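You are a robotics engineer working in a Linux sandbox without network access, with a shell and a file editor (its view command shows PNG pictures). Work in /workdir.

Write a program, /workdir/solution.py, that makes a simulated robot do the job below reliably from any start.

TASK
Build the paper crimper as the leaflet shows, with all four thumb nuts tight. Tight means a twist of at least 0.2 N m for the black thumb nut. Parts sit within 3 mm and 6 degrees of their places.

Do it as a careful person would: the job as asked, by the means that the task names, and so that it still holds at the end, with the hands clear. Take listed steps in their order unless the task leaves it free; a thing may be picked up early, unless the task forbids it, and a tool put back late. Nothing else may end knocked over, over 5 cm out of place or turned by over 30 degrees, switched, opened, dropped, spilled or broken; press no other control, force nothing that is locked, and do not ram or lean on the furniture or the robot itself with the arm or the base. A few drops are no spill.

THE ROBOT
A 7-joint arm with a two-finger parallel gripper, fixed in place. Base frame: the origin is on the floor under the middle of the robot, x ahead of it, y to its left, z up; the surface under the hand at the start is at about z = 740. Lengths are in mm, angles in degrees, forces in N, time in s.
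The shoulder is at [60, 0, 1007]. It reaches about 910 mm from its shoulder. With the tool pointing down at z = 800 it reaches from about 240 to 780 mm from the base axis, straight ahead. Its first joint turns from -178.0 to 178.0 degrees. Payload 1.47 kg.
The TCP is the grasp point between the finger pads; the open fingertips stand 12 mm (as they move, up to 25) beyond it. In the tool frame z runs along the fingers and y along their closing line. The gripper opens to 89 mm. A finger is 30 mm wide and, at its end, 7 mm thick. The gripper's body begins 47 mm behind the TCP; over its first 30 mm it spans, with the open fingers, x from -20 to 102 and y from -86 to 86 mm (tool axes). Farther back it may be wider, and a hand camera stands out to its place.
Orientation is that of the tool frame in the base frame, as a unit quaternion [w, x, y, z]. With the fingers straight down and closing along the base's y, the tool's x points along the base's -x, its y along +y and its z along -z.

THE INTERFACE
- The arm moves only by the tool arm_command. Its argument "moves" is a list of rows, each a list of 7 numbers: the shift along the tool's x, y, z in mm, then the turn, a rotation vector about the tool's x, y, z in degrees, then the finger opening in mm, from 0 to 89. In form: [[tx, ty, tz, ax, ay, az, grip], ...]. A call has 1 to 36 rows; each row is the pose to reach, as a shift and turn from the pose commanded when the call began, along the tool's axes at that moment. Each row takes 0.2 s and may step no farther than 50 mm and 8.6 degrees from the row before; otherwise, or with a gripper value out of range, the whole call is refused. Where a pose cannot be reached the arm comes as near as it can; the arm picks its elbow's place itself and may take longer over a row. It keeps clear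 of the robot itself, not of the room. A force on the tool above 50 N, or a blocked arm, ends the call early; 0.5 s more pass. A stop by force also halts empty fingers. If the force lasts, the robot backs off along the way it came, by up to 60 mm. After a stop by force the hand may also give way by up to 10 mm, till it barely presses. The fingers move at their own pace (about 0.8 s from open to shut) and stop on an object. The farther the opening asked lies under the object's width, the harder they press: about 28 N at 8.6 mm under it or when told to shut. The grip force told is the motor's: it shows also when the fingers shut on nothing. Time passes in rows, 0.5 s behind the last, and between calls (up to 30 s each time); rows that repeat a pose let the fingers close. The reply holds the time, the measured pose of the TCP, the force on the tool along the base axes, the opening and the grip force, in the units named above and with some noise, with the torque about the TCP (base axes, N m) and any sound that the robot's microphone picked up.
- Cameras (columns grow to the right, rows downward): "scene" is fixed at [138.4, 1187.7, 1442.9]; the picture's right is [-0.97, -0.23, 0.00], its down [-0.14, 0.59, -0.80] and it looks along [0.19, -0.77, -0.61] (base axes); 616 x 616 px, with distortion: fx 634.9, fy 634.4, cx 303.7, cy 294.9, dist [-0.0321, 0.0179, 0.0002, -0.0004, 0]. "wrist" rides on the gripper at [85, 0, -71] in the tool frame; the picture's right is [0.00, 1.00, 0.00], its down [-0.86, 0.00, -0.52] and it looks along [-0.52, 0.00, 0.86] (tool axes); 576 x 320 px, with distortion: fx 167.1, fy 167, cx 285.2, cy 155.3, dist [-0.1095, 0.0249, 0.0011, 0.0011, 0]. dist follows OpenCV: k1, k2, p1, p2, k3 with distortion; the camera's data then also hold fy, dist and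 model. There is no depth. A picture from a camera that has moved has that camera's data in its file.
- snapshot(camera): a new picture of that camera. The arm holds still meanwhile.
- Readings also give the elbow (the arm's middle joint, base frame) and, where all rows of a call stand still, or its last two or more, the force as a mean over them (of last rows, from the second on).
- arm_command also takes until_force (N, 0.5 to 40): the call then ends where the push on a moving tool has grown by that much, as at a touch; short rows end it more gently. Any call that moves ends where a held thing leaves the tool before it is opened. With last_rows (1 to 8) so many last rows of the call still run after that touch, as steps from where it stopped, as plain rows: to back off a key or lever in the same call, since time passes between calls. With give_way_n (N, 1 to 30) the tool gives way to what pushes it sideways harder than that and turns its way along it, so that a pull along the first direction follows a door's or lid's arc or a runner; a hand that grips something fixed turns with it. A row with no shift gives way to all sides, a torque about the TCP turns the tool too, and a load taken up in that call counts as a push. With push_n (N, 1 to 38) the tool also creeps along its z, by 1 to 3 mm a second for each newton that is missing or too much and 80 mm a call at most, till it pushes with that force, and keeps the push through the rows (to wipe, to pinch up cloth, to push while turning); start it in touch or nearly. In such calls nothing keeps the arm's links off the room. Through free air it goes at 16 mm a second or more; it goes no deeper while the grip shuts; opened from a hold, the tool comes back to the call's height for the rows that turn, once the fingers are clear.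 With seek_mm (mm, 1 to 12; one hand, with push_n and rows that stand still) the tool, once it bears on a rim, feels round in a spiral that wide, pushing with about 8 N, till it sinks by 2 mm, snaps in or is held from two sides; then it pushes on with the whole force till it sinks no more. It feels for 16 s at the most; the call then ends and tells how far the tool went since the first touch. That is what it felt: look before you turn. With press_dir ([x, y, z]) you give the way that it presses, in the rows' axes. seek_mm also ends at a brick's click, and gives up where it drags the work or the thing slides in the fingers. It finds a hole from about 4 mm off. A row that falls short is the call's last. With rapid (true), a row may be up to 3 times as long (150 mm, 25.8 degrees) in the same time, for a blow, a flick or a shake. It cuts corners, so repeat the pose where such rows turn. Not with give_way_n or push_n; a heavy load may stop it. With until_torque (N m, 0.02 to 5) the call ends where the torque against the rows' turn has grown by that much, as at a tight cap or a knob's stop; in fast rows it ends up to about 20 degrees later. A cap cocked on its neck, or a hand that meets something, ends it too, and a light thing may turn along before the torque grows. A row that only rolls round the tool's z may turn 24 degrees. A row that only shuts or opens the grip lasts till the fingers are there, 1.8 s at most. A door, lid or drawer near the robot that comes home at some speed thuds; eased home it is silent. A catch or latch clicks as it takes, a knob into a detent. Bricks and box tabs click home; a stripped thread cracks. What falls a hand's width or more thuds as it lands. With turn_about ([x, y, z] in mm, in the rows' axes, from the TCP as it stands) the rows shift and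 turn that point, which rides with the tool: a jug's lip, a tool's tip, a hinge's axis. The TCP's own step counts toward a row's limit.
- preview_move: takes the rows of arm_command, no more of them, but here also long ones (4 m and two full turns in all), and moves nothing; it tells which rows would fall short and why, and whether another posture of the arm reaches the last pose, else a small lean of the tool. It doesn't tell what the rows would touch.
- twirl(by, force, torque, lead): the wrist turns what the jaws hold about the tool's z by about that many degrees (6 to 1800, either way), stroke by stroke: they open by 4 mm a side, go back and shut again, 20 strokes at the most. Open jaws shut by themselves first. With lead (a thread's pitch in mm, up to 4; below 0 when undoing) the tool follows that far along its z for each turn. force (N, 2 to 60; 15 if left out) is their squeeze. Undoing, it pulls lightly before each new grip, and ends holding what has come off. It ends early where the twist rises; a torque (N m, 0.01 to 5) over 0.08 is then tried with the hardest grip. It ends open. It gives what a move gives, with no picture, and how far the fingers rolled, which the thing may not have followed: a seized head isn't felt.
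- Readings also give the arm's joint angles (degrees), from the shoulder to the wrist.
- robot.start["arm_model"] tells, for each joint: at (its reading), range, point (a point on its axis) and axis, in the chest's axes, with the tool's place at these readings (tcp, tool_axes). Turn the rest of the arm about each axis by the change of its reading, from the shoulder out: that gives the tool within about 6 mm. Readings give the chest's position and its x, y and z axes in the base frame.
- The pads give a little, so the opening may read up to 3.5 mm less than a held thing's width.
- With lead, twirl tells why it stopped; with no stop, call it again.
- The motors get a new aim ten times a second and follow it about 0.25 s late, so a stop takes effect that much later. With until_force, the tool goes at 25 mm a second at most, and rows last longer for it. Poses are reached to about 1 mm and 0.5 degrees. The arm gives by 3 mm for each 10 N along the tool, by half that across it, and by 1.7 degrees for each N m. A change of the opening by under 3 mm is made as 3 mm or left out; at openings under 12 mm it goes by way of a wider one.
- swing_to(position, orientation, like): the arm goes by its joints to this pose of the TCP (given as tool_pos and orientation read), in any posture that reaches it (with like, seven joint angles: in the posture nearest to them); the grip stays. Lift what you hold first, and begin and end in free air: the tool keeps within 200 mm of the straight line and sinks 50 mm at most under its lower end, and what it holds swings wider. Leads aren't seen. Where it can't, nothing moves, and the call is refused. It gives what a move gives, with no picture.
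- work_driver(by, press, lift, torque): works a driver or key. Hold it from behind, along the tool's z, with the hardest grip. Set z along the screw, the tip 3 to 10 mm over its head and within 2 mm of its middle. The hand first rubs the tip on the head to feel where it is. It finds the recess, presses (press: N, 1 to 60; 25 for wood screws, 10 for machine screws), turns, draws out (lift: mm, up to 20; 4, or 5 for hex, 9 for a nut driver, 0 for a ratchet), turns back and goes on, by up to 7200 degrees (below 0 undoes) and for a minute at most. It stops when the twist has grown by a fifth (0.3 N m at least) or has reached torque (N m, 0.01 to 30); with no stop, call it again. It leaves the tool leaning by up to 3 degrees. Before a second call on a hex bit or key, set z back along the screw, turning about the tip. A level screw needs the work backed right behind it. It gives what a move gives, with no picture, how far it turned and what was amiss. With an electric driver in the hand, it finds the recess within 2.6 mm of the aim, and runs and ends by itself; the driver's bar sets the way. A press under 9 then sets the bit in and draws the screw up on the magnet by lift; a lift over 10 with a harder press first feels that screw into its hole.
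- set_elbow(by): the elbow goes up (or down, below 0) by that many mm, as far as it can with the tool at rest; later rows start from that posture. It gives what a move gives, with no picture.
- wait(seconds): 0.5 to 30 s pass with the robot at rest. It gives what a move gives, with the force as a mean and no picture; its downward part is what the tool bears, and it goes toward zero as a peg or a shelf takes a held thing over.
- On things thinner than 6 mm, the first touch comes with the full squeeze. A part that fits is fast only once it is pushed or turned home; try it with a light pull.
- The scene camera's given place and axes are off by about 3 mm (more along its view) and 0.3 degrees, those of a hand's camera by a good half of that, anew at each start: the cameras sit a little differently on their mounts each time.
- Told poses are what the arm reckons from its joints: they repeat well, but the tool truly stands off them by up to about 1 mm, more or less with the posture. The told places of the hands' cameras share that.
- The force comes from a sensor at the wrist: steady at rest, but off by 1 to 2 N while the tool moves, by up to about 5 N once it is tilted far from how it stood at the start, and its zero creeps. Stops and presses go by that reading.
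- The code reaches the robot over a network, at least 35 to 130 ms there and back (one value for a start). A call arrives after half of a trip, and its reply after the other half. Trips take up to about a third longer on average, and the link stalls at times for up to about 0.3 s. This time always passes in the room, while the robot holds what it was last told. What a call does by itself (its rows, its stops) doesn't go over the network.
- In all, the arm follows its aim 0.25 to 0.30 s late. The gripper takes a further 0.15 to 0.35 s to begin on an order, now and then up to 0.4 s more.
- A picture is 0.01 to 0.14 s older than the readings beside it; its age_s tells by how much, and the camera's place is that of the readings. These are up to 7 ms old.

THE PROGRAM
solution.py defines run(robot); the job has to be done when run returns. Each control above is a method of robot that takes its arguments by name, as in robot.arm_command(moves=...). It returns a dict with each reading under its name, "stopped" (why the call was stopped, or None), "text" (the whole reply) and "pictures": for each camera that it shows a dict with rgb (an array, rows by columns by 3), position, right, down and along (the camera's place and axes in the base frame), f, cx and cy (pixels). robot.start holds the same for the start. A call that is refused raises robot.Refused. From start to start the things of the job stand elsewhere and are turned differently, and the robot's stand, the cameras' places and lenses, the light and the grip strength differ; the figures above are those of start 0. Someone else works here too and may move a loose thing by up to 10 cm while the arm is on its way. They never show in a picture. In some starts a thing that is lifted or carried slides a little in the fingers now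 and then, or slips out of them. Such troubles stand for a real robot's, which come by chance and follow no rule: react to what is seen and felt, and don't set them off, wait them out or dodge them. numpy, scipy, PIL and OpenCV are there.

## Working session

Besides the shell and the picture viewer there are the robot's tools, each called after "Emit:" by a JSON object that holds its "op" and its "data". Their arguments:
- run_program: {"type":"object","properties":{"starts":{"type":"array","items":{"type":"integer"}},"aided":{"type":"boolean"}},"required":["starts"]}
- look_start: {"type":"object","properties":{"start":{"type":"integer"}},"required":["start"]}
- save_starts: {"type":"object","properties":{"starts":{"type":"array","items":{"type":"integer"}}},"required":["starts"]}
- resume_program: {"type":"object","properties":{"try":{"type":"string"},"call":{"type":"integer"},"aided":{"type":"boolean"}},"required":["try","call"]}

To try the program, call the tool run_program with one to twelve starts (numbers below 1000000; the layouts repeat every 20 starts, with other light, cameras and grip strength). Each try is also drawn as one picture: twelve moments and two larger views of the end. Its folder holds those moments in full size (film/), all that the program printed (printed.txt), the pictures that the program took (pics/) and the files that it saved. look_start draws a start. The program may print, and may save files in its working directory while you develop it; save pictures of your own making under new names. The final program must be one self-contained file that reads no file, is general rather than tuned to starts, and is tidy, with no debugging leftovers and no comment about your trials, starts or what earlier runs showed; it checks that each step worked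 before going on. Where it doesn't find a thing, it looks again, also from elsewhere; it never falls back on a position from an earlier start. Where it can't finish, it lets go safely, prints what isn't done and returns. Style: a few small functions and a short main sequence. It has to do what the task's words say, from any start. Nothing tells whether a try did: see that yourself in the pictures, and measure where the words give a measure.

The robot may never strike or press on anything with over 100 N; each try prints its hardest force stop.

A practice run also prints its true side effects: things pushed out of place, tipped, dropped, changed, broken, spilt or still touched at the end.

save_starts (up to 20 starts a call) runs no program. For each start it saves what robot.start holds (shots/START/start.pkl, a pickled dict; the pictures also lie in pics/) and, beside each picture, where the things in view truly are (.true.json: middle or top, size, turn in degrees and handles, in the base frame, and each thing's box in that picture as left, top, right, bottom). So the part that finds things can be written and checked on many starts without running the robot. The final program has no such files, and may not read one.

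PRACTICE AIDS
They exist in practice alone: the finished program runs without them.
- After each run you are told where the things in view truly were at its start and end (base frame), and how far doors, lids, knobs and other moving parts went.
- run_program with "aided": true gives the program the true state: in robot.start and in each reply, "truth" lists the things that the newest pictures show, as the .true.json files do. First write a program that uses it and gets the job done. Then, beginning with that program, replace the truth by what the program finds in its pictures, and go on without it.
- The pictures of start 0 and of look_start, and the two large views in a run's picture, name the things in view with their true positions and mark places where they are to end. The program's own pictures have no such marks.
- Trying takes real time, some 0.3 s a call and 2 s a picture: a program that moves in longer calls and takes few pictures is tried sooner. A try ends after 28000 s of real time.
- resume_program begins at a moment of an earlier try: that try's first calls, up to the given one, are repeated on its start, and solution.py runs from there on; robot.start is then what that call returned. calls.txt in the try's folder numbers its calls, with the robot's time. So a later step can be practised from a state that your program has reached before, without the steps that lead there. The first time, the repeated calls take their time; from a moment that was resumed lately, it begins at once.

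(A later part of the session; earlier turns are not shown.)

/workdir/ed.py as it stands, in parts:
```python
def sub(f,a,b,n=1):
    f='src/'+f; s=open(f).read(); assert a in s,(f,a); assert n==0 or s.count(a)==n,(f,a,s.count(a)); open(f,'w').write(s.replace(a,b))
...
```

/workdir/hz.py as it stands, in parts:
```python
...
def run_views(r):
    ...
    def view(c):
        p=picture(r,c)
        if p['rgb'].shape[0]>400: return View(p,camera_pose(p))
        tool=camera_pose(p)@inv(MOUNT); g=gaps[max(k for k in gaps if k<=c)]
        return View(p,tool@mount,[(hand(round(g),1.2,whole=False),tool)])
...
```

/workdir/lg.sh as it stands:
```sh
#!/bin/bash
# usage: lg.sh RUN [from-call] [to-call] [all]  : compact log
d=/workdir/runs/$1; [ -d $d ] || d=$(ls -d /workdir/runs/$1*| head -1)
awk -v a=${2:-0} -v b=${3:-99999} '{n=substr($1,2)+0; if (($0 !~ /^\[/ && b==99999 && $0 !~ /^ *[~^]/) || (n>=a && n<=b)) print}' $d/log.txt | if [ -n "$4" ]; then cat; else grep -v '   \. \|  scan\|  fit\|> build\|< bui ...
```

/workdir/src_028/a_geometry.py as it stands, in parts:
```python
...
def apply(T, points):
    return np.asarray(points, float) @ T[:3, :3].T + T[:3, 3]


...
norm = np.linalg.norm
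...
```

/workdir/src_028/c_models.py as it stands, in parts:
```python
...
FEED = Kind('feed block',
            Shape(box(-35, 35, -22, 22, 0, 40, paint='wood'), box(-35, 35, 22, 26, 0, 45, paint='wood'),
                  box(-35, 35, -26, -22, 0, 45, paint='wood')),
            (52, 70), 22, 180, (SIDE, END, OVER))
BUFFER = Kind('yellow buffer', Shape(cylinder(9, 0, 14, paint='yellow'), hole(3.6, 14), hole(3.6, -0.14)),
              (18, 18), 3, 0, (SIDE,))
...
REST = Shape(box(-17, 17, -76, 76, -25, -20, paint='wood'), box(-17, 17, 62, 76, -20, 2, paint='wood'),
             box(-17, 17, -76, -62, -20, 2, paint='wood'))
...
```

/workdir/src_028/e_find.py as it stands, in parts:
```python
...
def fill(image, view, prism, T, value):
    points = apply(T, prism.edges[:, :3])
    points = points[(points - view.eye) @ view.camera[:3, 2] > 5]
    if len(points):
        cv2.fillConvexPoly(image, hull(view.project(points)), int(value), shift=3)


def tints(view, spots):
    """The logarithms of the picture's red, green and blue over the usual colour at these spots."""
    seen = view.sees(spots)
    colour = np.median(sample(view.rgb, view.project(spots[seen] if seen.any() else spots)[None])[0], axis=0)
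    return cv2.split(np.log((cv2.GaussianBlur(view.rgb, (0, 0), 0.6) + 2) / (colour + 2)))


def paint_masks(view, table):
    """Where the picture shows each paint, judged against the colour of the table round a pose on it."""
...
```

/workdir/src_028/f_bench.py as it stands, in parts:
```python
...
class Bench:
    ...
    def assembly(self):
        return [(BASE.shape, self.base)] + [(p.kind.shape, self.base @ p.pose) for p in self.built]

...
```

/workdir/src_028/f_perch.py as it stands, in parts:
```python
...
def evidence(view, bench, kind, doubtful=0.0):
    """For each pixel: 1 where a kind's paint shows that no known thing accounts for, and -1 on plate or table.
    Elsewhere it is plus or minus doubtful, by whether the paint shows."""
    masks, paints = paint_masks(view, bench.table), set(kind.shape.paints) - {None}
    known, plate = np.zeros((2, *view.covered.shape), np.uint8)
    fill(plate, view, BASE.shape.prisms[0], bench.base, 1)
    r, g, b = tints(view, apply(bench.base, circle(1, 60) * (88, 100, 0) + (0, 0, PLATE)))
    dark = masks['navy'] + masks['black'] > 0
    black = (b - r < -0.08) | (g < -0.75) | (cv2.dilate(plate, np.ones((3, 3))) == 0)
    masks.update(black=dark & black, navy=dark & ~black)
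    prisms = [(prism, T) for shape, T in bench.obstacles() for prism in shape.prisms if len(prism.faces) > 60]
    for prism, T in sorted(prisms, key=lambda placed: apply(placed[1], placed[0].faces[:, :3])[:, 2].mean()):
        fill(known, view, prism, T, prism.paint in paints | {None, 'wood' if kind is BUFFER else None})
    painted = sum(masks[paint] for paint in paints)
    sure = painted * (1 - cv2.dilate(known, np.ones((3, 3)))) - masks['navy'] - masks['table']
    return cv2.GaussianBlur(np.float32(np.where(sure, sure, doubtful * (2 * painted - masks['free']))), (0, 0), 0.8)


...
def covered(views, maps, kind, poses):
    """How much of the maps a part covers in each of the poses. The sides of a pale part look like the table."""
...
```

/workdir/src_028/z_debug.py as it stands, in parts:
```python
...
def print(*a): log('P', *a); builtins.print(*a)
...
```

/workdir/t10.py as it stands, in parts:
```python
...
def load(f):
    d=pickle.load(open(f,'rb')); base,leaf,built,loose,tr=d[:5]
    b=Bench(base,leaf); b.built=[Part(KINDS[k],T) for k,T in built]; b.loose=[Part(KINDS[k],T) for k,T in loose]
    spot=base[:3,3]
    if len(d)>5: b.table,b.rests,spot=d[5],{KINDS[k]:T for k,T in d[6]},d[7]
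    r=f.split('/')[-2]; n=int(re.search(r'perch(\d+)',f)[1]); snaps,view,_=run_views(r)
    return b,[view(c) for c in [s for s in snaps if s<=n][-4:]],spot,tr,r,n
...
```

```bash
cd /workdir && cat pic.py t12.py | head -60; python3 t12.py 028_start61:736 2>&1 | tail -5; ls -t view | head -3
```

```text
"""pic.py RUN call [call...] : tiles the wrist pictures taken at these calls, with fits drawn"""
import sys, glob, json, pickle, numpy as np, cv2
from PIL import Image
src=''.join(open(f).read() for f in sorted(glob.glob('/workdir/src/[a-g]_*.py'))); exec(src)
def rundir(r): return sorted(glob.glob(f'/workdir/runs/{r}*'),key=len)[0]
def picture(r, call):
    d=rundir(r); calls=[l.split() for l in open(d+'/calls.txt') if l[0].isdigit()]
    k=sum(1 for c in calls if c[-1]=='snapshot' and int(c[0])<=call)
    f=sorted((g for g in glob.glob(d+'/pics/*.png') if '/000_' not in g), key=lambda g:int(g.split('/')[-1].split('_')[0]))[k-1]; j=json.load(open(f[:-4]+'.json'))
    j['rgb']=np.array(Image.open(f).convert('RGB')); return j
def fits(r): return pickle.load(open(rundir(r)+'/fits.pkl','rb'))
def shape_of(name): return next(k.shape for k in KINDS+[BASE] if k.name==name)
if __name__=='__main__':
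    r=sys.argv[1]; args=sys.argv[2:]; S=2 if len(args)<=2 else 1; crop=[28,30,628,330]; draw=True
    if args[0]=='raw': draw=False; args=args[1:]
    if ',' in args[0]: crop=[int(v) for v in args[0].split(',')]; args=args[1:]; S=crop[4]
    tiles=[]
    for c in map(int,args):
        p=picture(r,c); im=cv2.resize(View(p,np.eye(4)).rgb.clip(0,255).astype(np.uint8),None,fx=S,fy=S,interpolation=cv2.INTER_CUBIC)
        for f in fits(r) if draw else []:
            if f['n']==c and f['name']!='?':
                v=View(p,f['camera']); sh=shape_of(f['name']); pts,_=sh.outline(apply(inv(f['T']),v.eye))
                for u in v.project(apply(f['T'],pts)): cv2.circle(im,tuple(np.round((u+.5)*S-.5).astype(int).clip(-999,9999).tolist()),0,(255,0,0),-1)
        if crop: im=im[crop[1]*S:crop[3]*S,crop[0]*S:crop[2]*S].copy()
        cv2.putText(im,str(c),(3,14),0,.5,(255,0,255),1); tiles.append(im)
    n=max(1,min(len(tiles),1250//tiles[0].shape[1]))
    while len(tiles)%n: tiles.append(0*tiles[0])
    Image.fromarray(np.vstack([np.hstack(tiles[i:i+n]) for i in range(0,len(tiles),n)])).save('/workdir/view/p.png')
"""t12.py RUN:call ... : pictures + evidence for one find_fallen case"""
from t10 import *
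rows=[]
for a in sys.argv[1:]:
    r,n=a.split(':'); b,vs,spot,tr,r,n=load(f'/workdir/runs/{r}/perch{n}.pkl'); K=STEPS[len(b.built)][0]
    p=find_fallen(vs,b,K,spot); at=np.array(tr[0][0]) if tr else spot
    print(a,K.name,'true',tr,'found',p and (p.pose[:3,3].round(),lie(p),p.perched),'loose near',[(q.kind.name,q.pose[:2,3].round().tolist()) for q in b.loose if norm(q.pose[:2,3]-at[:2])<100])
    t1,t2=[],[]
    for v in vs:
        m=evidence(v,b,K); im=v.rgb.clip(0,255).astype(np.uint8); mm=np.dstack([m.clip(0,1)*255,(-m).clip(0,1)*90,(-m).clip(0,1)*90]).astype(np.uint8)
        u=v.project(at).clip(0,[655,399]).astype(int); S=1.25
        for out,x in ((t1,im),(t2,mm)):
            x=cv2.resize(x,None,fx=S,fy=S,interpolation=cv2.INTER_CUBIC)
            if p and out is t2:
                for w in v.project(apply(p.pose,K.shape.outline(apply(inv(p.pose),v.eye))[0])): cv2.circle(x,tuple(np.round((w+.5)*S-.5).astype(int).clip(-999,9999).tolist()),0,(255,255,255),-1)
            y0,x0=int(u[1]*S),int(u[0]*S); out.append(np.pad(x,((78,78),(78,78),(0,0)))[y0:y0+156,x0:x0+156])
    rows.append(np.hstack(t1+t2))
Image.fromarray(np.vstack(rows)).save('view/p.png')
028_start61:736 yellow buffer true [([501.0, 41.0, 748.0], 90)] found (array([494.,  43., 749.]), 'SIDE', False) loose near []
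p.png
q.png
b.png
```

```bash
cd /workdir && grep -h -B12 "< pick yellow buffer.*TURN" runs/02[3-8]_start*/log.txt | grep "arm_c 2 .* g 1[0-9]\.[0-9]\|< pick" | cut -c1-140 | head -30; echo; for s in 60 63 68; do python3 sm.py 028 | grep "028_start$s" | tail -c 900; echo; done
```

```text
[734 1461s]   . arm_c 2 [406.8, -215.8, 770.5] F [0.2, 0.0, 0.8] M0.06 g 16.8 23.4 j [79, -65, -120, 105, -14, 78, -122] 
[736 1462s] < pick yellow buffer(-0.0,20.5,21.3 y90.0 t35.1) w18 l55 TURN 
[671 1178s]   . arm_c 2 [653.6, 135.3, 769.7] F [0.3, 0.4, -0.1] M0.00 g 16.4 22.5 j [-56, 95, 79, 92, -42, 54, -77] 
[673 1180s] < pick yellow buffer(-0.0,20.7,20.8 y90.0 t35.0) w18 l55 o30 TURN 
[576 1021s]   . arm_c 2 [269.0, 363.8, 770.0] F [-0.3, 0.4, -0.3] M-0.06 g 16.8 20.1 j [59, 18, 21, 145, -98, 57, 158] 
[578 1023s] < pick yellow buffer(-0.0,20.8,20.9 y90.0 t34.9) w18 l55 o30 TURN 
[649 1231s]   . arm_c 2 [418.3, 5.0, 769.9] F [0.4, 0.6, 1.2] M0.08 g 16.8 25.1 j [16, 29, -44, 137, 71, 80, -165] 
[651 1233s] < pick yellow buffer(0.0,20.4,-7.1 y90.0 t34.8) w18 l55 o30 TURN 
[596 1164s]   . arm_c 2 [538.7, -92.6, 770.1] F [-0.1, -1.1, 1.4] M0.13 g 16.7 23.7 j [84, -72, -109, 148, 21, -25, -104] 
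[598 1166s] < pick yellow buffer(-0.0,21.2,-6.4 y90.0 t35.1) w18 l55 o30 TURN 
[681 1272s]   . arm_c 2 [483.7, -220.6, 769.6] F [0.1, -1.0, 0.6] M0.15 g 16.8 20.9 j [-70, 45, 33, 153, -11, -59, -30] 
[683 1274s] < pick yellow buffer(0.0,19.9,-7.2 y90.0 t35.2) w18 l55 o30 TURN 

 [403,307,766]SIDE^t84 true [401,306,761]t0> SIDE NOGRIP MISS@518 rec <534 FIND base [403,303,764]^t36 true [401,306,761]t0> NOGRIP MISS@534 rec <550 FIND base [403,307,766]SIDE^t85 true [401,306,761]t0> SIDE NOGRIP MISS@550 rec <566 FIND base [400,305,766]SIDE^t66 true [401,306,761]t0> SIDE NOGRIP MISS@566 rec <582 FIND base [402,306,763]^t11 true [401,306,761]t0> NOGRIP MISS@582 rec <598 FIND base [403,303,763]^t37 true [401,306,761]t0> NOGRIP MISS@598 rec <614 FIND base [402,306,763]^t8 true [401,306,761]t0> NOGRIP MISS@614 rec <630 FIND base [402,306,763]^t13 true [401,306,761]t0> NOGRIP MISS@630 rec <646 FIND base [403,307,766]SIDE^t93 true [401,306,761]t0> SIDE NOGRIP MISS@646 rec <662 FIND base [401,306,763]^t5 true [401,306,761]t0> NOGRIP MISS@662 rec <678 FIND base [402,307,766]SIDE^t87 true [401,306,761]t0> SIDE NOGRIP MISS@678 <678 Stopped: a yellow buffer could not be built>

true [439,248,761]t180> SIDE NOGRIP MISS@779 rec <795 FIND base [442,251,762]^t33 true [439,248,761]t180> NOGRIP MISS@795 rec <811 FIND base [440,248,765]SIDE^t92 true [439,248,761]t180> SIDE NOGRIP MISS@811 rec <827 FIND base [441,249,761]^t16 true [439,248,761]t180> NOGRIP MISS@827 rec <843 FIND base [441,251,768]SIDE^t45 true [439,248,761]t180> SIDE NOGRIP MISS@843 rec <859 FIND base [439,249,762]^t10 true [439,248,761]t180> NOGRIP MISS@859 rec <875 FIND base [441,248,765]SIDE^t87 true [439,248,761]t180> SIDE NOGRIP MISS@875 rec <891 FIND base [441,250,761]^t22 true [439,248,761]t180> NOGRIP MISS@891 rec <907 FIND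 base [441,247,765]SIDE^t92 true [439,248,761]t180> SIDE NOGRIP MISS@907 rec <923 FIND base [442,251,762]^t29 true [439,248,761]t180> NOGRIP MISS@923 rec <939 FIND base [439,249,762]^t6 true [439,248,761]t180> NOGRIP MISS@939 <939 Stopped: a yellow buffer could not be built>

[562,296,769]SIDE^t52 true [560,293,762]t90> SIDE NOGRIP MISS@957 rec <975 FIND base [561,291,764]SIDE^t77 true [560,293,762]t90> SIDE NOGRIP MISS@975 rec <993 FIND base [561,294,763]SIDE^t81 true [560,293,762]t90> SIDE NOGRIP MISS@993 rec <1011 FIND base [560,291,763]SIDE^t103 true [560,293,762]t90> SIDE NOGRIP MISS@1011 rec <1029 FIND base [561,295,764]SIDE^t121 true [560,293,762]t90> SIDE NOGRIP MISS@1029 rec <1047 FIND base [560,292,762]SIDE^t97 true [560,293,762]t90> SIDE NOGRIP MISS@1047 rec <1065 FIND base [560,292,763]SIDE^t87 true [560,293,762]t90> SIDE NOGRIP MISS@1065 rec <1081 FIND base [560,291,764]SIDE^t103 true [560,293,762]t90> SIDE NOGRIP MISS@1081 rec <1097 FIND base [561,294,765]SIDE^t76 true [560,293,762]t90> SIDE NOGRIP MISS@1097 rec <1113 FIND base [561,294,763]SIDE^t103 true [560,293,762]t90> SIDE NOGRIP MISS@1113 <1113 Stopped: a yellow buffer could not be built>
```

View /workdir/view/p.png

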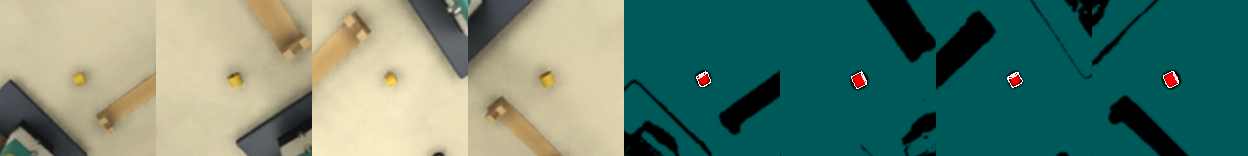

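```bash
cd /workdir && python3 - <<'E'
import json,glob
f=sorted(glob.glob('shots/0/**/*.true.json',recursive=True))[0]
d=json.load(open(f)); d=d['things'] if isinstance(d,dict) else d
for t in d:
    if 'buffer' in t['name'] or 'feed' in t['name'] or 'nut' in t['name']: print({k:v for k,v in t.items() if k!='box'})
E
python3 t12.py 028_start60:582 028_start63:827 028_start68:975 2>&1 | tail -3; grep -h "P FIND base\|< calibrate" runs/028_start6[038]/log.txt | grep calibrate | cut -c1-120
```

```text
{'name': 'yellow buffer', 'centre': [380.0, 502.0, 747.0], 'size': [18.0, 18.0, 14.0], 'yaw': -77.0, 'tilt': 0, 'foot_top_z': [740.0, 754.0]}
{'name': 'yellow buffer', 'centre': [534.0, 615.0, 747.0], 'size': [18.0, 18.0, 14.0], 'yaw': -118.0, 'tilt': 0, 'foot_top_z': [740.0, 754.0]}
{'name': 'yellow buffer', 'centre': [238.0, 46.0, 747.0], 'size': [18.0, 18.0, 14.0], 'yaw': -96.0, 'tilt': 0, 'foot_top_z': [740.0, 754.0]}
{'name': 'yellow buffer', 'centre': [620.0, -48.0, 747.0], 'size': [18.0, 18.0, 14.0], 'yaw': -87.0, 'tilt': 0, 'foot_top_z': [740.0, 754.0]}
{'name': 'feed block', 'centre': [285.0, 684.0, 762.0], 'size': [52.0, 70.0, 45.0], 'yaw': 55.0, 'tilt': 0, 'foot_top_z': [740.0, 785.0]}
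{'name': 'feed block', 'centre': [310.0, -34.0, 762.0], 'size': [52.0, 70.0, 45.0], 'yaw': -127.0, 'tilt': 0, 'foot_top_z': [740.0, 785.0]}
{'name': 'black thumb nut', 'centre': [368.0, 784.0, 747.0], 'size': [25.0, 25.0, 15.0], 'yaw': -56.0, 'tilt': 0, 'foot_top_z': [740.0, 755.0]}
028_start60:582 yellow buffer true [([401.0, 306.0, 761.0], 0)] found (array([395., 301., 769.]), 'SIDE', True) loose near []
028_start63:827 yellow buffer true [([439.0, 248.0, 761.0], 180)] found (array([442., 250., 755.]), 'UP', True) loose near []
028_start68:975 yellow buffer true [([560.0, 293.0, 762.0], 90)] found (array([560., 285., 764.]), 'SIDE', True) loose near []
[15 17s] < calibrate [(429.8,349.4,740.3 y0.0 t0.0) [   ]] 
[14 16s] < calibrate [(480.6,200.6,740.3 y0.2 t0.0) [   ]] 
[15 17s] < calibrate [(530.7,249.5,740.3 y0.2 t0.0) [   ]] 
```

View /workdir/view/p.png

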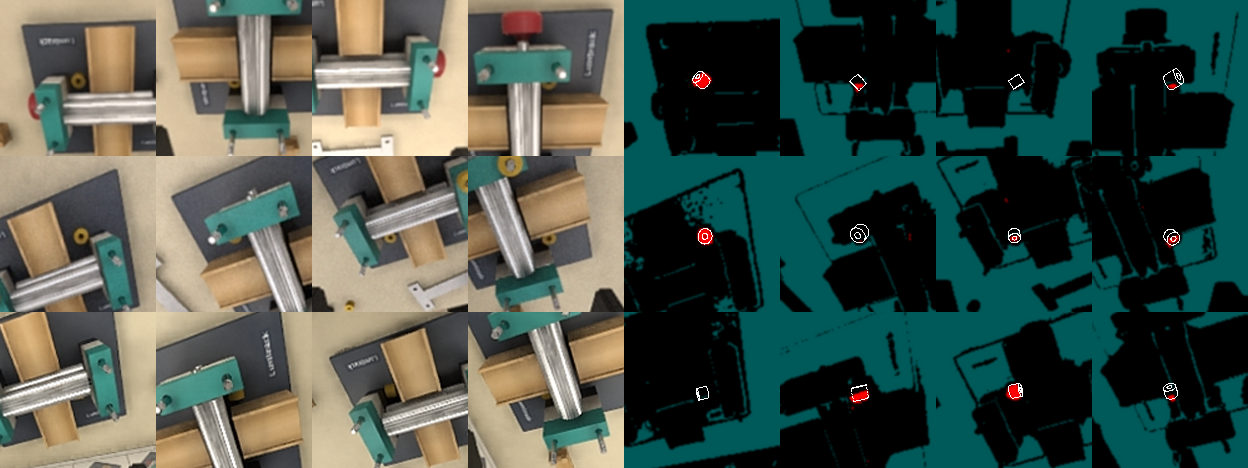

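```bash
cd /workdir && ls runs | sed 's/_start.*//' | uniq -c | tail -16; for r in 016 022 026; do grep -H "left the tool\|leaves the tool\|has left\|left the" runs/${r}_start*/log.txt | cut -c1-150; done | head -60
```

```text
      3 013
      2 014
      1 015
      3 016
      6 017
      1 018
      1 019
      1 020
      2 021
     12 022
     10 023
     10 024
     10 025
     12 026
      1 027
     12 028
runs/022_start42/log.txt:[125 222s]   . arm_c 12 [598.2, 263.9, 937.0] F [-0.3, 0.7, 0.2] g 19.5 0.1 j [38, 27, -15, 87, 7, 67, 66] heard: thud stoppe
runs/022_start42/log.txt:[203 426s]   . arm_c 22 [213.2, 536.2, 942.5] F [0.2, 0.8, 0.2] g 11.6 0.2 j [60, 3, 15, 128, -23, 21, 34] heard: thud stoppe
runs/022_start42/log.txt:[261 524s]   . arm_c 5 [213.2, 536.5, 822.0] F [-0.2, 0.2, 0.2] g 11.6 0.0 j [69, 27, 5, 106, -3, 47, 16] stopped in row 5: t
runs/022_start42/log.txt:[313 617s]   . arm_c 15 [470.1, 288.8, 946.5] F [-0.5, 0.8, 0.5] g 11.9 0.1 j [53, 8, -19, 112, 3, 61, -29] heard: thud stopp
runs/022_start43/log.txt:[280 505s]   . arm_c 5 [450.4, 702.1, 811.0] F [0.4, -0.3, 1.1] g 60.5 0.2 j [53, 64, 10, 56, 6, 33, -29] stopped in row 5: t
runs/022_start45/log.txt:[198 361s]   . arm_c 10 [577.9, 272.5, 946.8] F [-0.1, 0.1, 0.2] g 11.6 0.1 j [27, 23, 1, 90, -1, 67, 27] heard: thud stopped
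runs/022_start45/log.txt:[231 410s]   . arm_c 3 [549.5, -88.4, 822.9] F [-0.2, -0.3, 0.1] g 41.5 0.0 j [5, 17, -16, 121, 7, 42, 46] stopped in row 1: 
runs/022_start45/log.txt:[369 631s]   . arm_c 5 [417.8, 129.5, 802.5] F [-0.2, -0.3, -0.2] g 15.9 0.2 j [10, 1, 10, 147, 0, 32, -80] stopped in row 5:
runs/022_start47/log.txt:[262 484s]   . arm_c 22 [47.5, 612.1, 906.9] F [0.1, -0.2, 0.3] g 41.6 0.0 j [75, 32, 21, 85, -12, 65, -67] stopped in row 5:
runs/022_start47/log.txt:[419 730s]   . arm_c 11 [411.5, 478.6, 928.2] F [-0.3, 0.3, 1.0] g 15.6 0.0 j [48, 26, 7, 89, -3, 66, -79] stopped in row 11:
runs/022_start48/log.txt:[100 174s]   . arm_c 36 [528.4, 182.4, 833.2] F [0.0, -0.2, 0.1] g 11.6 0.0 j [12, 16, 10, 120, -5, 43, 25] stopped in row 32
runs/022_start50/log.txt:[408 1148s]   . arm_c 5 [495.4, 413.2, 804.3] F [0.3, -1.4, -0.2] g 14.5 0.0 j [41, 36, 3, 95, -2, 49, 0] stopped in row 5: t
runs/022_start51/log.txt:[72 134s]   . arm_c 16 [581.9, 167.8, 943.8] F [-0.1, 0.5, 0.1] g 11.5 0.2 j [14, 16, 4, 100, -1, 64, 18] heard: thud stopped
runs/022_start52/log.txt:[331 567s]   . arm_c 16 [568.8, 143.3, 869.4] F [-0.7, 0.1, -0.7] g 8.1 0.1 j [31, 18, -16, 112, 6, 51, -4] stopped in row 4:
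runs/026_start80/log.txt:[189 342s]   . arm_c 7 [505.1, -95.6, 923.9] F [-0.4, 0.1, 0.6] M0.00 g 11.6 0.0 j [8, -4, -16, 131, -12, 48, 59] heard: thud
runs/026_start80/log.txt:[698 1309s]   . arm_c 15 [516.6, -82.9, 930.0] F [-0.6, 0.0, -0.7] M-0.02 g 14.4 0.1 j [-3, 2, -8, 121, 1, 58, 19] heard: thu
runs/026_start87/log.txt:[74 141s]   . arm_c 17 [370.6, 223.4, 899.7] F [-0.1, -0.1, -0.4] M-0.01 g 11.6 0.1 j [48, -12, -12, 141, -3, 50, -88] stoppe
runs/026_start87/log.txt:[105 199s]   . arm_c 36 [361.4, 529.0, 872.4] F [-0.1, 0.0, -0.1] M0.00 g 12.4 0.1 j [67, 32, -9, 89, 5, 59, 12] stopped in r
runs/026_start87/log.txt:[362 624s]   . arm_c 15 [343.7, 510.3, 929.7] F [0.3, 0.2, 0.0] M0.00 g 7.7 0.2 j [67, 25, -8, 90, 4, 66, -2] heard: thud sto
runs/026_start88/log.txt:[54 102s]   . arm_c 18 [447.0, 549.6, 943.0] F [-0.2, -0.4, -0.4] M0.01 g 12.0 0.0 j [54, 46, 2, 55, -2, 80, -34] heard: thud
runs/026_start89/log.txt:[89 164s]   . arm_c 20 [457.2, -130.1, 944.2] F [0.3, 0.3, 0.1] M0.00 g 11.6 0.1 j [-16, -8, -2, 130, -1, 58, 20] heard: thud
runs/026_start91/log.txt:[156 297s]   . arm_c 19 [674.3, -305.5, 914.3] F [-0.1, 0.0, -0.6] M-0.02 g 11.5 0.1 j [-19, 51, -16, 51, 13, 79, -47] stoppe
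runs/026_start91/log.txt:[665 1142s]   . arm_c 13 [505.9, 350.3, 873.6] F [0.6, 0.1, -0.2] M0.00 g 16.4 0.0 j [35, 24, 4, 102, -2, 55, -81] stopped in
runs/026_start91/log.txt:[693 1201s]   . arm_c 13 [571.6, 127.4, 928.6] F [0.5, 0.5, -0.2] M0.00 g 16.1 0.0 j [6, 13, 9, 108, -2, 60, -78] stopped in 
```

```bash
cd /workdir && python3 sm.py 026 | grep -o "028\|026_start[0-9]*\|[0-9]*:[a-z]* [^|]*LEFT[^|]*" | cut -c1-330
```

```text
026_start80
177:whib MOVE25@187 aside LEFT@189thud rec <207 FIND [484,-132] [485,-136,756]t0> SLID@221['[ 0.9 0 0.1 0 2.3 0 ] q=0.39', '[ 0.6 0 2.6 0 -1.4 -0.1] q=0.69'] aside rec <257 FIND base None> <274 FIND [510,-76] [505,-75,756]t0> c6 
687:blan MOVE3@697 aside LEFT@698thud rec <714 FIND [490,-56] [486,-58,749]t0> tw900 tw900 tw389 
026_start81
026_start82
026_start83
026_start84
026_start85
026_start86
026_start87
59:blab LEFT@74 rec <90 FIND [372,231] [371,229,753]t0> LEFT@105 c0FAIL@105 SEAT@108 True[ 0 0.2 -1.3 0 0 0 ] q=0.54 
350:yelb LEFT@362thud rec <379 FIND base [323,569,748]^t3> MOVE3@390 aside rec <414 FIND [216,573] [216,569,747]t0> 
026_start88
42:blab LEFT@54thud rec <71 FIND [448,570] [445,571,753]t0> 
026_start89
77:blab LEFT@89thud rec <107 FIND [447,-188] [446,-191,753]t0> 
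026_start90
026_start91
145:whib LEFT@156 rec <173 FIND [679,-267] [680,-270,751]SIDEt90> SIDE TURN55@184 aside rec <208 FIND [571,-330] [578,-325,756]t0> SLID@222['[ 1.3 0 0 0 -1.9 0 ] q=0.47', '[ 0.3 -0.1 3. 0 0.5 0 ] q=0.86'] aside rec <257 FIND base None> <288 FIND [421,544] [430,525,756]t0> SLID@301['[ 1.2 0.1 0 0. -1.3 0 ] q=0.40', '[0.6 0 3. 0 0
637:crib MOVE47@647 aside LEFT@665 rec <682 FIND [507,354] [507,350,745]t0> LEFT@693 rec <709 FIND base None> <734 FIND [604,280] None> rec <767 FIND base None> <793 FIND [615,360] None> rec <822 FIND base None> <845 FIND [604,340] None> rec <878 FIND base None> <901 FIND [576,280] None> rec <934 FIND base None> <959 FIND [641,3
```

```bash
cd /workdir && python3 sm.py 028 | grep "028_start65" | tail -c 700; echo; python3 sm.py 028 | grep "028_start66" | tail -c 900; cat ed.py | head -20
```

```text
d: thud! <363 DROP 7 teal side block 4> rec <381 FIND base [533,384,754]t0> | 399:feeb c2 | 422:feeb MOVE23@432 aside !453:heard: thud! <454 DROP 9 feed block 3> rec <471 FIND base [508,267,776]^t1 true [507,266,776]t0> MOVE25@481 aside rec <506 FIND [505,474] [506,475,762]t0 true [506,475,762]t0> | 524:yelb | 542:yelb !555:heard: thud! <556 DROP 11 yellow buffer 3> rec <573 FIND base None> <587 FIND [553,-84] [552,-87,749]SIDEt90 true [552,-88,748]t90> SIDE TURN55@598 aside rec <623 FIND [537,-224] [529,-225,747]t0 true [529,-226,747]t0> | 641:yelb !654:heard: thud! <655 DROP 12 yellow buffer 3> rec <673 FIND base None true [526,191,802]t0> <716 Stopped: DEV END. Not done: yellow buffer, >

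028_start66 470 calls 712s real 911 [-0.6 0.4] <0 drops [1,4,5,6,9,14,15]> SURVEY | 41:blab c3 | 67:blab MOVE32@77 aside !97:heard: thud! <98 DROP 1 black side block 3> rec <115 FIND base [384,432,761]^t14 true [385,431,762]t14> MISS@124 rec <141 FIND [355,443] [356,439,753]t0 true [356,439,753]t0> | 159:knor | 178:whib | 198:whib !211:heard: thud, thud! <212 DROP 4 white side block 13> rec <230 FIND base None> rec <275 FIND base None> rec <317 FIND base None> rec <360 FIND base None> rec <402 FIND base None> rec <444 FIND base None> <469 Stopped: a white side block was not found. >
def sub(f,a,b,n=1):
    f='src/'+f; s=open(f).read(); assert a in s,(f,a); assert n==0 or s.count(a)==n,(f,a,s.count(a)); open(f,'w').write(s.replace(a,b))
def between(f,a,b,new):
    f='src/'+f; s=open(f).read(); i=s.index(a); j=s.index(b,i+1) if b else len(s); open(f,'w').write(s[:i]+new+s[j:])
```

```bash
cd /workdir && W=200 ./lg.sh 028_start65 655 716 | cut -c1-170 | head -60; python3 t12.py 028_start65:673 | tail -1
```

```text
[655 1269s] P DROP 12 yellow buffer 3
[655 1269s] > recover yellow buffer 2
[655 1269s] > look_round 
[659 1274s] < look_round 
[659 1274s] > suspects yellow buffer
[659 1274s] < suspects [] 
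[659 1274s] > inspect yellow buffer (580,200)
[659 1274s] > measure_base 
[673 1295s] > base_has_moved 
[673 1295s] < base_has_moved False 
[673 1295s] < measure_base [ ] 
[673 1295s] > find_fallen [ ] yellow buffer (580,200)
[673 1295s] < find_fallen None 
[673 1295s] P FIND base None true [526, 191, 802]t0
[673 1295s] < inspect None 
[676 1302s] > suspects yellow buffer
[676 1302s] < suspects [] 
[679 1304s] > suspects yellow buffer
[679 1304s] < suspects [] 
[682 1308s] > suspects yellow buffer
[682 1308s] < suspects [] 
[685 1311s] > suspects yellow buffer
[685 1311s] < suspects [] 
[689 1315s] > suspects yellow buffer
[689 1315s] < suspects [] 
[692 1318s] > suspects yellow buffer
[692 1318s] < suspects [] 
[695 1321s] > suspects yellow buffer
[695 1321s] < suspects [] 
[698 1324s] > suspects yellow buffer
[698 1324s] < suspects [] 
[698 1324s] < recover False 
[698 1324s] > pick yellow buffer(440.0,403.4,740.3 y-0.0 t0.0)
[698 1324s] > choose_grip yellow buffer(440.0,403.4,740.3 y-0.0 t0.0)
[698 1324s] < choose_grip yellow buffer(0.0,0.0,28.0 y45.0 t0.0) w18 l0 o30 BUILD 
[701 1330s] > choose_grip yellow buffer(439.3,403.3,740.3 y-0.1 t0.0)
[701 1330s] < choose_grip yellow buffer(0.0,0.0,28.0 y45.0 t0.0) w18 l0 o30 BUILD 
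[708 1340s] < pick yellow buffer(0.8,0.9,27.9 y45.0 t0.8) w18 l0 o30 BUILD 
[708 1340s] > insert yellow buffer(0.8,0.9,27.9 y45.0 t0.8) w18 l0 o30 BUILD
[711 1343s] > has_slid yellow buffer(0.8,0.9,27.9 y45.0 t0.8) w18 l0 o30 BUILD
[711 1343s] < has_slid False 
[711 1343s] > base_has_moved 
[711 1343s] < base_has_moved False 
[712 1345s] > lower yellow buffer(1.0,1.0,27.9 y45.0 t1.3) w18 l0 o30 BUILD 841.29
[713 1351s] < lower True 
[715 1354s] > is_seated yellow buffer(-26.0,68.0,99.0 y-15.0 t0.0)
[716 1354s] < is_seated True 
[716 1354s] < insert True [-0.7 0.2]
[716 1354s] P Stopped: DEV END. Not done: yellow buffer, crimper bridge, black thumb nut, black thumb nut, black thumb nut, black thumb nut, last check of the nuts.
028_start65:673 yellow buffer true [([526.0, 191.0, 802.0], 0)] found None loose near [('plain roller', [453.0, 154.0])]
```

View /workdir/view/p.png

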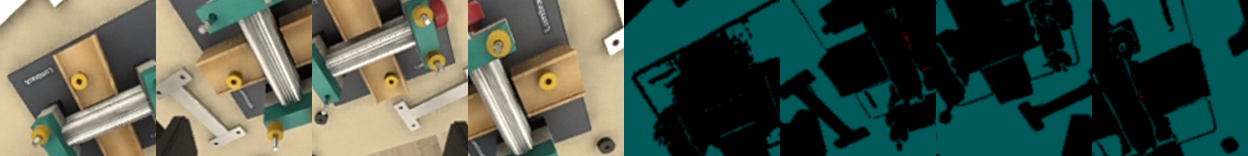

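```bash
cd /workdir && cat src/e_find.py; cat t10.py
```

```text
# ---------------------------------------------------------------- finding things on the table

CELL = 2.0
ON_TABLE = (5, 5, 0.01, 0.01, 0.01, 4)


def hull(points):
    return cv2.convexHull(np.round(points * 8).astype(np.int32))


def fill(image, view, prism, T, value):
    points = apply(T, prism.edges[:, :3])
    points = points[(points - view.eye) @ view.camera[:3, 2] > 5]
    if len(points):
        cv2.fillConvexPoly(image, hull(view.project(points)), int(value), shift=3)


def tints(view, spots):
    """The logarithms of the picture's red, green and blue over the usual colour at these spots."""
    seen = view.sees(spots)
    colour = np.median(sample(view.rgb, view.project(spots[seen] if seen.any() else spots)[None])[0], axis=0)
    return cv2.split(np.log((cv2.GaussianBlur(view.rgb, (0, 0), 0.6) + 2) / (colour + 2)))


def paint_masks(view, table):
    """Where the picture shows each paint, judged against the colour of the table round a pose on it."""
    free = view.covered.astype(np.uint8)
    for shape, T in view.blockers:
        for prism in shape.prisms:
            fill(free, view, prism, T, 0)
    r, g, b = tints(view, apply(table, np.mgrid[-200:181:20, -600:601:20, :1].reshape(3, -1).T))
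    red, blue, cool, dark = r - g, b - g, b - r, g < np.log(0.56)
    plain = np.abs(red) < 0.35
    masks = {'navy': dark & plain & (cool > 0.29), 'black': dark & plain & (cool > -0.15) & (cool < 0.36),
             'grey': ~dark & plain & (cool > 0.075), 'wood': plain & (cool < -0.17) & (blue > -0.45),
             'yellow': plain & (blue < -0.38), 'teal': red < -0.4, 'red': red > 0.4,
             'table': ~dark & (np.abs(cool) < 0.075), 'free': 1}
    return {paint: (mask * free).astype(np.float32) for paint, mask in masks.items()}


def templates(shape, T, eye, level, half):
    """Weights for the paints of an upright shape at this pose, as the eye sees it on the plane z = level."""
    def draw(points):
        points = apply(T, points)
        seen = eye[:2] + (points[:, :2] - eye[:2]) * ((eye[2] - level) / (eye[2] - points[:, 2:]))
        image = np.zeros((2 * half + 1,) * 2, np.uint8)
        return cv2.fillConvexPoly(image, hull((seen - T[:2, 3]) / CELL + half), 1, shift=3)
    whole, tops = 0, {}
    for prism in (p for p in shape.prisms if p.paint):
        whole = whole | draw(prism.edges[:, :3])
        tops[prism.paint] = tops.get(prism.paint, 0) | draw(prism.faces[prism.faces[:, 5] > 0.5, :3])
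    ring = cv2.dilate(whole, np.ones((7, 7))) - whole
    weights = {paint: top / top.sum() / len(tops) for paint, top in tops.items()}
    main = shape.prisms[0].paint
    weights[main] = weights[main] - ring / ring.sum()
    return {paint: w.astype(np.float32) for paint, w in weights.items()}


def candidates(view, masks, kind, area):
    """Scores and poses on the table, within area(points), at which the paints match an upright part of a kind."""
    painted, rise = kind.shape.faces[kind.shape.paints.astype(bool)], TABLE + kind.lies[0][2, 3]
    level = rise + painted[:, 2].max()
    half = int((norm(painted[:, :2], axis=1).max() + level - TABLE + 12) / CELL)
    span = min(1.5 * (view.eye[2] - level), 1100) + half * CELL
    centre = view.eye[:2] + view.camera[:2, 2] * min(view.eye[2] - level, 900)
    xs, ys = (np.arange(c - span, c + span, CELL) for c in centre)
    grid = np.stack([*np.meshgrid(xs, ys), np.full((len(ys), len(xs)), level)], -1)
    uv = view.project(grid).astype(np.float32)
    maps = {p: cv2.remap(masks[p], uv, None, cv2.INTER_LINEAR) for p in set(kind.shape.paints) - {None}}
    blobs = ((maps[kind.paint] > 0.5) & area(grid)).astype(np.uint8)
    top_cells = (painted[:, 5] > 0.5).sum() * (3 / CELL) ** 2
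    found = []
    for x, y, w, h, cells in cv2.connectedComponentsWithStats(blobs)[2][1:]:
        if cells < 0.5 * top_cells:
            continue
        window = np.s_[y:y + h + 2 * half, x:x + w + 2 * half]
        crops = {p: cv2.copyMakeBorder(m, *[half] * 4, cv2.BORDER_CONSTANT)[window] for p, m in maps.items()}
        matches = []
        for yaw in np.arange(0, max(kind.period, 1), np.clip(300 / half, 4, 10)):
            weights = templates(kind.shape, flat(xs[x + w // 2], ys[y + h // 2], rise, yaw), view.eye, level, half)
            score = sum(cv2.matchTemplate(crops[p], weights[p], cv2.TM_CCORR) for p in weights)
            i, j = np.unravel_index(score.argmax(), score.shape)
            matches.append((score[i, j], flat(xs[x + j], ys[y + i], rise, yaw)))
        found.append(max(matches, key=first))
    return sorted(found, key=first, reverse=True)
"""t10.py RUNPATTERN : offline find_fallen on all saved perch pickles"""
from hz import *
import multiprocessing as mp, os
def load(f):
    d=pickle.load(open(f,'rb')); base,leaf,built,loose,tr=d[:5]
    b=Bench(base,leaf); b.built=[Part(KINDS[k],T) for k,T in built]; b.loose=[Part(KINDS[k],T) for k,T in loose]
    spot=base[:3,3]
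    if len(d)>5: b.table,b.rests,spot=d[5],{KINDS[k]:T for k,T in d[6]},d[7]
    r=f.split('/')[-2]; n=int(re.search(r'perch(\d+)',f)[1]); snaps,view,_=run_views(r)
    return b,[view(c) for c in [s for s in snaps if s<=n][-4:]],spot,tr,r,n
def lie(p): return 'UP' if p.lie[2,2]>.5 else 'OVER' if p.lie[2,2]<-.5 else 'SIDE' if abs(p.lie[2,1])>.5 else 'END'
def one(f):
    b,vs,spot,tr,r,n=load(f); K=STEPS[len(b.built)][0]; t=time.time(); p=find_fallen(vs,b,K,spot); s=''
    if p:
        maps=[evidence(v,b,K) for v in vs]; vv=[v.behind(b.assembly()) for v in vs]
        c=covered(vs,maps,K,p.pose[None])[0]/covered(vs,[v.covered for v in vs],K,p.pose[None])[0]
        s=f"{apply(p.pose,K.shape.faces[:,:3].mean(0)).round().tolist()} {lie(p)}{'^'*p.perched} tilt{np.degrees(np.arccos(min(1,p.pose[2,2]))):.0f} q={refine(vv,K.shape,p.pose,[.1]*6,p.pose)[0]:.2f} cov={c:.2f} grip={(lambda g:g and (g.use,g.cost))(choose_grip(b,p))}"
    return f"{r[-2:]}@{n} s{len(b.built)} {K.name[:6]} {time.time()-t:.0f}s {s} true {tr}"
if __name__=='__main__':
    fs=sorted(f for a in sys.argv[1:] for f in glob.glob(f'/workdir/runs/{a}*/perch*.pkl')+glob.glob(f'/workdir/runs/{a}*.pkl'))
    if os.environ.get('SEL'): fs=[f for f in fs if re.search(os.environ['SEL'],f)]
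    cv2.setNumThreads(1)
    with mp.Pool(2) as P:
        for s in P.imap(one,fs): print(s,flush=True)
```

```bash
cd /workdir && cat > t17.py <<'E'
from t10 import *
seen=set()
for f in sorted(glob.glob('runs/02[3-8]_start*/perch*.pkl')):
    d=pickle.load(open(f,'rb'))
    if len(d)<8 or len(d[2])<11 or norm(d[7]-d[0][:3,3])>5: continue
    r=f.split('/')[1]
    if r in seen: continue
    seen.add(r)
    b,vs,spot,tr,r,n=load('/workdir/'+f); W=[];Y=[];W2=[];Y2=[]
    for v in vs:
        rr,g,bb=tints(v,apply(b.table,np.mgrid[-200:181:20,-600:601:20,:1].reshape(3,-1).T))
        lab=np.zeros(v.covered.shape,np.uint8)
        prisms=[(p,T) for s,T in b.assembly() for p in s.prisms if len(p.faces)>60]
        for p,T in sorted(prisms,key=lambda x:apply(x[1],x[0].faces[:,:3])[:,2].mean()): fill(lab,v,p,T,{'wood':1,'yellow':2}.get(p.paint,0))
        free=paint_masks(v,b.table)['free']>0
        w=(cv2.erode(np.uint8(lab==1),np.ones((3,3)))>0)&free; y=(cv2.erode(np.uint8(lab==2),np.ones((3,3)))>0)&free
        W+=list((bb-g)[w]);Y+=list((bb-g)[y])
    print(r,n,'wood',np.percentile(W,[0.5,2,10,50]).round(2),'yellow',np.percentile(Y,[10,30,50,70]).round(2) if Y else None)
E
OMP_NUM_THREADS=1 python3 t17.py 2>&1 | tail -40
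```

```text
024_start60 801 wood [-0.29 -0.27 -0.24 -0.18] yellow [-0.88 -0.75 -0.65 -0.48]
024_start61 906 wood [-0.29 -0.27 -0.23 -0.18] yellow [-0.92 -0.77 -0.65 -0.5 ]
024_start64 818 wood [-0.28 -0.27 -0.23 -0.18] yellow [-0.93 -0.77 -0.66 -0.5 ]
024_start69 889 wood [-0.27 -0.26 -0.23 -0.18] yellow [-0.85 -0.74 -0.61 -0.43]
024_start70 1058 wood [-0.31 -0.29 -0.24 -0.19] yellow [-1.03 -0.82 -0.69 -0.55]
025_start67 762 wood [-0.29 -0.27 -0.24 -0.18] yellow [-0.92 -0.78 -0.66 -0.49]
025_start72 650 wood [-0.34 -0.3  -0.25 -0.18] yellow [-1.03 -0.82 -0.7  -0.55]
025_start75 780 wood [-0.28 -0.26 -0.23 -0.18] yellow [-0.88 -0.73 -0.62 -0.43]
025_start76 879 wood [-0.3  -0.27 -0.24 -0.18] yellow [-0.91 -0.78 -0.67 -0.53]
025_start77 1034 wood [-0.32 -0.28 -0.25 -0.19] yellow [-0.94 -0.79 -0.69 -0.52]
026_start87 379 wood [-0.27 -0.26 -0.23 -0.18] yellow [-0.88 -0.74 -0.62 -0.43]
026_start91 709 wood [-0.31 -0.29 -0.24 -0.19] yellow [-0.94 -0.75 -0.57 -0.14]
027_start91 109 wood [-0.36 -0.32 -0.27 -0.2 ] yellow [0.03 0.1  0.11 0.12]
028_start61 639 wood [-0.28 -0.26 -0.23 -0.18] yellow [-0.92 -0.77 -0.64 -0.5 ]
028_start63 731 wood [-0.33 -0.3  -0.25 -0.19] yellow [-0.94 -0.78 -0.66 -0.51]
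028_start64 745 wood [-0.28 -0.27 -0.23 -0.18] yellow [-0.9  -0.75 -0.63 -0.49]
028_start65 573 wood [-0.35 -0.3  -0.26 -0.19] yellow [-0.94 -0.75 -0.65 -0.52]
028_start69 717 wood [-0.27 -0.26 -0.23 -0.18] yellow [-0.83 -0.71 -0.6  -0.43]
028_start70 807 wood [-0.31 -0.29 -0.24 -0.19] yellow [-1.02 -0.82 -0.68 -0.54]
028_start73 729 wood [-0.29 -0.27 -0.23 -0.17] yellow [-0.79 -0.3   0.1   0.12]
```

```bash
cd /workdir && python3 - <<'E'
from ed import *
sub('f_perch.py',"prism.paint in paints | {None, 'wood' if kind is BUFFER else None})","prism.paint in paints | {None})")
E
cat > t18.py <<'E'
from t10 import *
seen=set()
for f in sorted(glob.glob('runs/02[3-8]_start*/perch*.pkl')):
    d=pickle.load(open(f,'rb'))
    if len(d)<8 or not 10<=len(d[2])<14: continue
    r=f.split('/')[1]
    if r in seen: continue
    seen.add(r)
    b,vs,spot,tr,r,n=load('/workdir/'+f); snaps,view,_=run_views(r); out=[]
    b.loose=[p for p in b.loose if p.kind is BUFFER]
    for c in [s for s in snaps if n-60<s<=n+30]:
        v=view(c); m=paint_masks(v,b.table)['yellow']; lab=np.zeros(m.shape,np.uint8)
        for T in b.rests.values():
            for p in REST.prisms: fill(lab,v,p,T,1)
        for s,T in b.assembly():
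            if s is FEED.shape:
                for p in s.prisms: fill(lab,v,p,T,2)
        out.append((int((m*(lab==1)).sum()),int((m*(lab==2)).sum())))
    print(r,n,out)
E
OMP_NUM_THREADS=1 python3 t18.py 2>&1 | tail -40 | tr -d ' ' | cut -c1-260
```

```text
024_start60801[(62,0),(39,0),(1,21),(0,0),(0,0),(3,291),(3,187),(33,0),(39,0),(4,0),(0,0),(50,0),(76,0),(43,0),(30,0),(28,41),(28,124),(13,0),(1,498),(4,66),(49,0),(0,5),(0,0)]
024_start64818[(0,0),(31,3),(40,1),(98,0),(70,0),(10,2),(140,0),(108,0),(17,6),(0,30),(0,43),(9,0),(80,0),(0,0),(39,0),(31,0),(55,12),(52,4),(6,9),(24,66),(47,63),(24,0),(39,0),(18,0)]
024_start701058[(4,439),(30,313),(260,5),(116,0),(80,83),(42,21),(33,44),(8,111),(232,2),(411,0),(292,0),(275,18),(473,31),(187,0),(211,0),(54,0),(84,0),(50,0),(11,35),(15,0),(21,17),(63,0),(18,636),(12,519),(286,2),(95,0)]
025_start67762[(230,0),(89,4),(203,1),(30,0),(8,0),(1,0),(0,0),(0,53),(1,39),(149,2),(36,3),(131,0),(12,0),(21,0),(35,0),(184,279),(0,0),(90,1682),(93,0),(0,9),(0,0),(55,0),(135,113)]
025_start72650[(3,9),(228,23),(340,42),(35,3),(54,5),(41,0),(179,0),(130,39),(200,1),(267,0),(301,68),(156,1),(29,10),(76,0),(44,17),(20,0),(418,0),(46,0),(5,0),(234,138),(103,174),(126,0),(21,0)]
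025_start75554[(10,0),(66,59),(66,150),(0,61),(15,0),(0,0),(0,0),(136,0),(0,184),(0,206),(0,1),(94,0),(0,0),(2,0),(0,0),(3,0),(0,0),(0,0),(7,0),(8,50),(8,68),(5,133),(16,227),(0,0)]
025_start771034[(259,0),(34,0),(91,3),(83,90),(106,0),(48,0),(53,306),(35,174),(3,0),(2,0),(145,0),(6,20),(62,0),(52,0),(70,0),(38,0),(79,103),(7,692),(2,713),(19,242),(135,0),(36,0),(0,495),(315,255)]
026_start87379[(1,0),(6,0),(0,0),(18,5),(0,0),(0,0),(0,0),(3,0),(0,0),(9,0),(0,0),(0,0),(9,0),(0,0),(10,0),(18,0),(0,0),(0,0),(0,0),(0,0),(0,0),(99,0),(0,0)]
028_start60470[(68,0),(58,0),(91,77),(148,92),(0,67),(66,0),(0,0),(0,0),(151,0),(0,14),(0,0),(0,0),(0,0),(78,0),(0,6),(54,0),(31,3),(34,0),(64,0),(2,5),(62,0),(27,0),(27,0),(57,0),(4,6),(47,0)]
028_start611009[(5,433),(28,179),(250,57),(179,0),(1,1),(2,82),(2,72),(24,58),(2,440),(12,80),(251,67),(188,0),(0,0),(0,74),(5,79),(13,2),(7,389),(22,36),(271,57),(195,0),(0,0),(0,65),(4,76),(4,8)]
028_start63731[(33,0),(83,65),(70,96),(0,95),(0,13),(0,925),(54,0),(56,16),(0,0),(0,0),(0,0),(28,0),(68,0),(23,5),(84,0),(38,6),(10,0),(56,0),(18,6),(74,0),(39,2),(21,0),(58,0),(16,0),(84,0)]
028_start64745[(38,0),(0,0),(114,0),(0,1),(0,0),(0,0),(58,1),(45,1),(82,5),(78,2),(24,0),(47,0),(64,0),(2,0),(45,0),(23,0),(77,0),(119,0),(198,0),(120,0),(136,0),(89,0),(2,117),(1,0)]
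028_start65573[(0,214),(70,0),(129,0),(0,139),(0,67),(0,1),(63,57),(88,78),(0,295),(0,0),(0,0),(49,1),(133,0),(35,12),(62,0),(33,10),(15,0),(14,0),(50,2),(73,71),(18,134),(31,24),(89,0),(0,0)]
028_start681011[(117,0),(66,31),(52,7),(145,0),(73,35),(136,0),(63,27),(57,9),(128,0),(94,39),(123,1),(73,32),(60,8),(126,0),(69,25),(104,0),(59,28),(58,8),(156,0),(62,32),(148,0),(61,26),(56,11),(177,0),(68,37)]
028_start69717[(0,0),(1,0),(4,0),(0,0),(2,0),(0,9),(0,0),(8,0),(0,38),(0,0),(15,0),(4,0),(28,0),(1,0),(14,0),(22,0),(0,311),(105,177),(15,0),(0,0),(10,0),(12,0),(23,0),(122,0),(127,0)]
028_start70659[(1,0),(0,0),(75,0),(0,0),(0,0),(0,0),(489,11),(593,0),(0,288),(0,364),(0,3),(371,9),(294,0),(74,0),(104,0),(53,0),(29,0),(34,0),(85,0),(42,387),(33,0),(63,0),(142,0),(77,14)]
```

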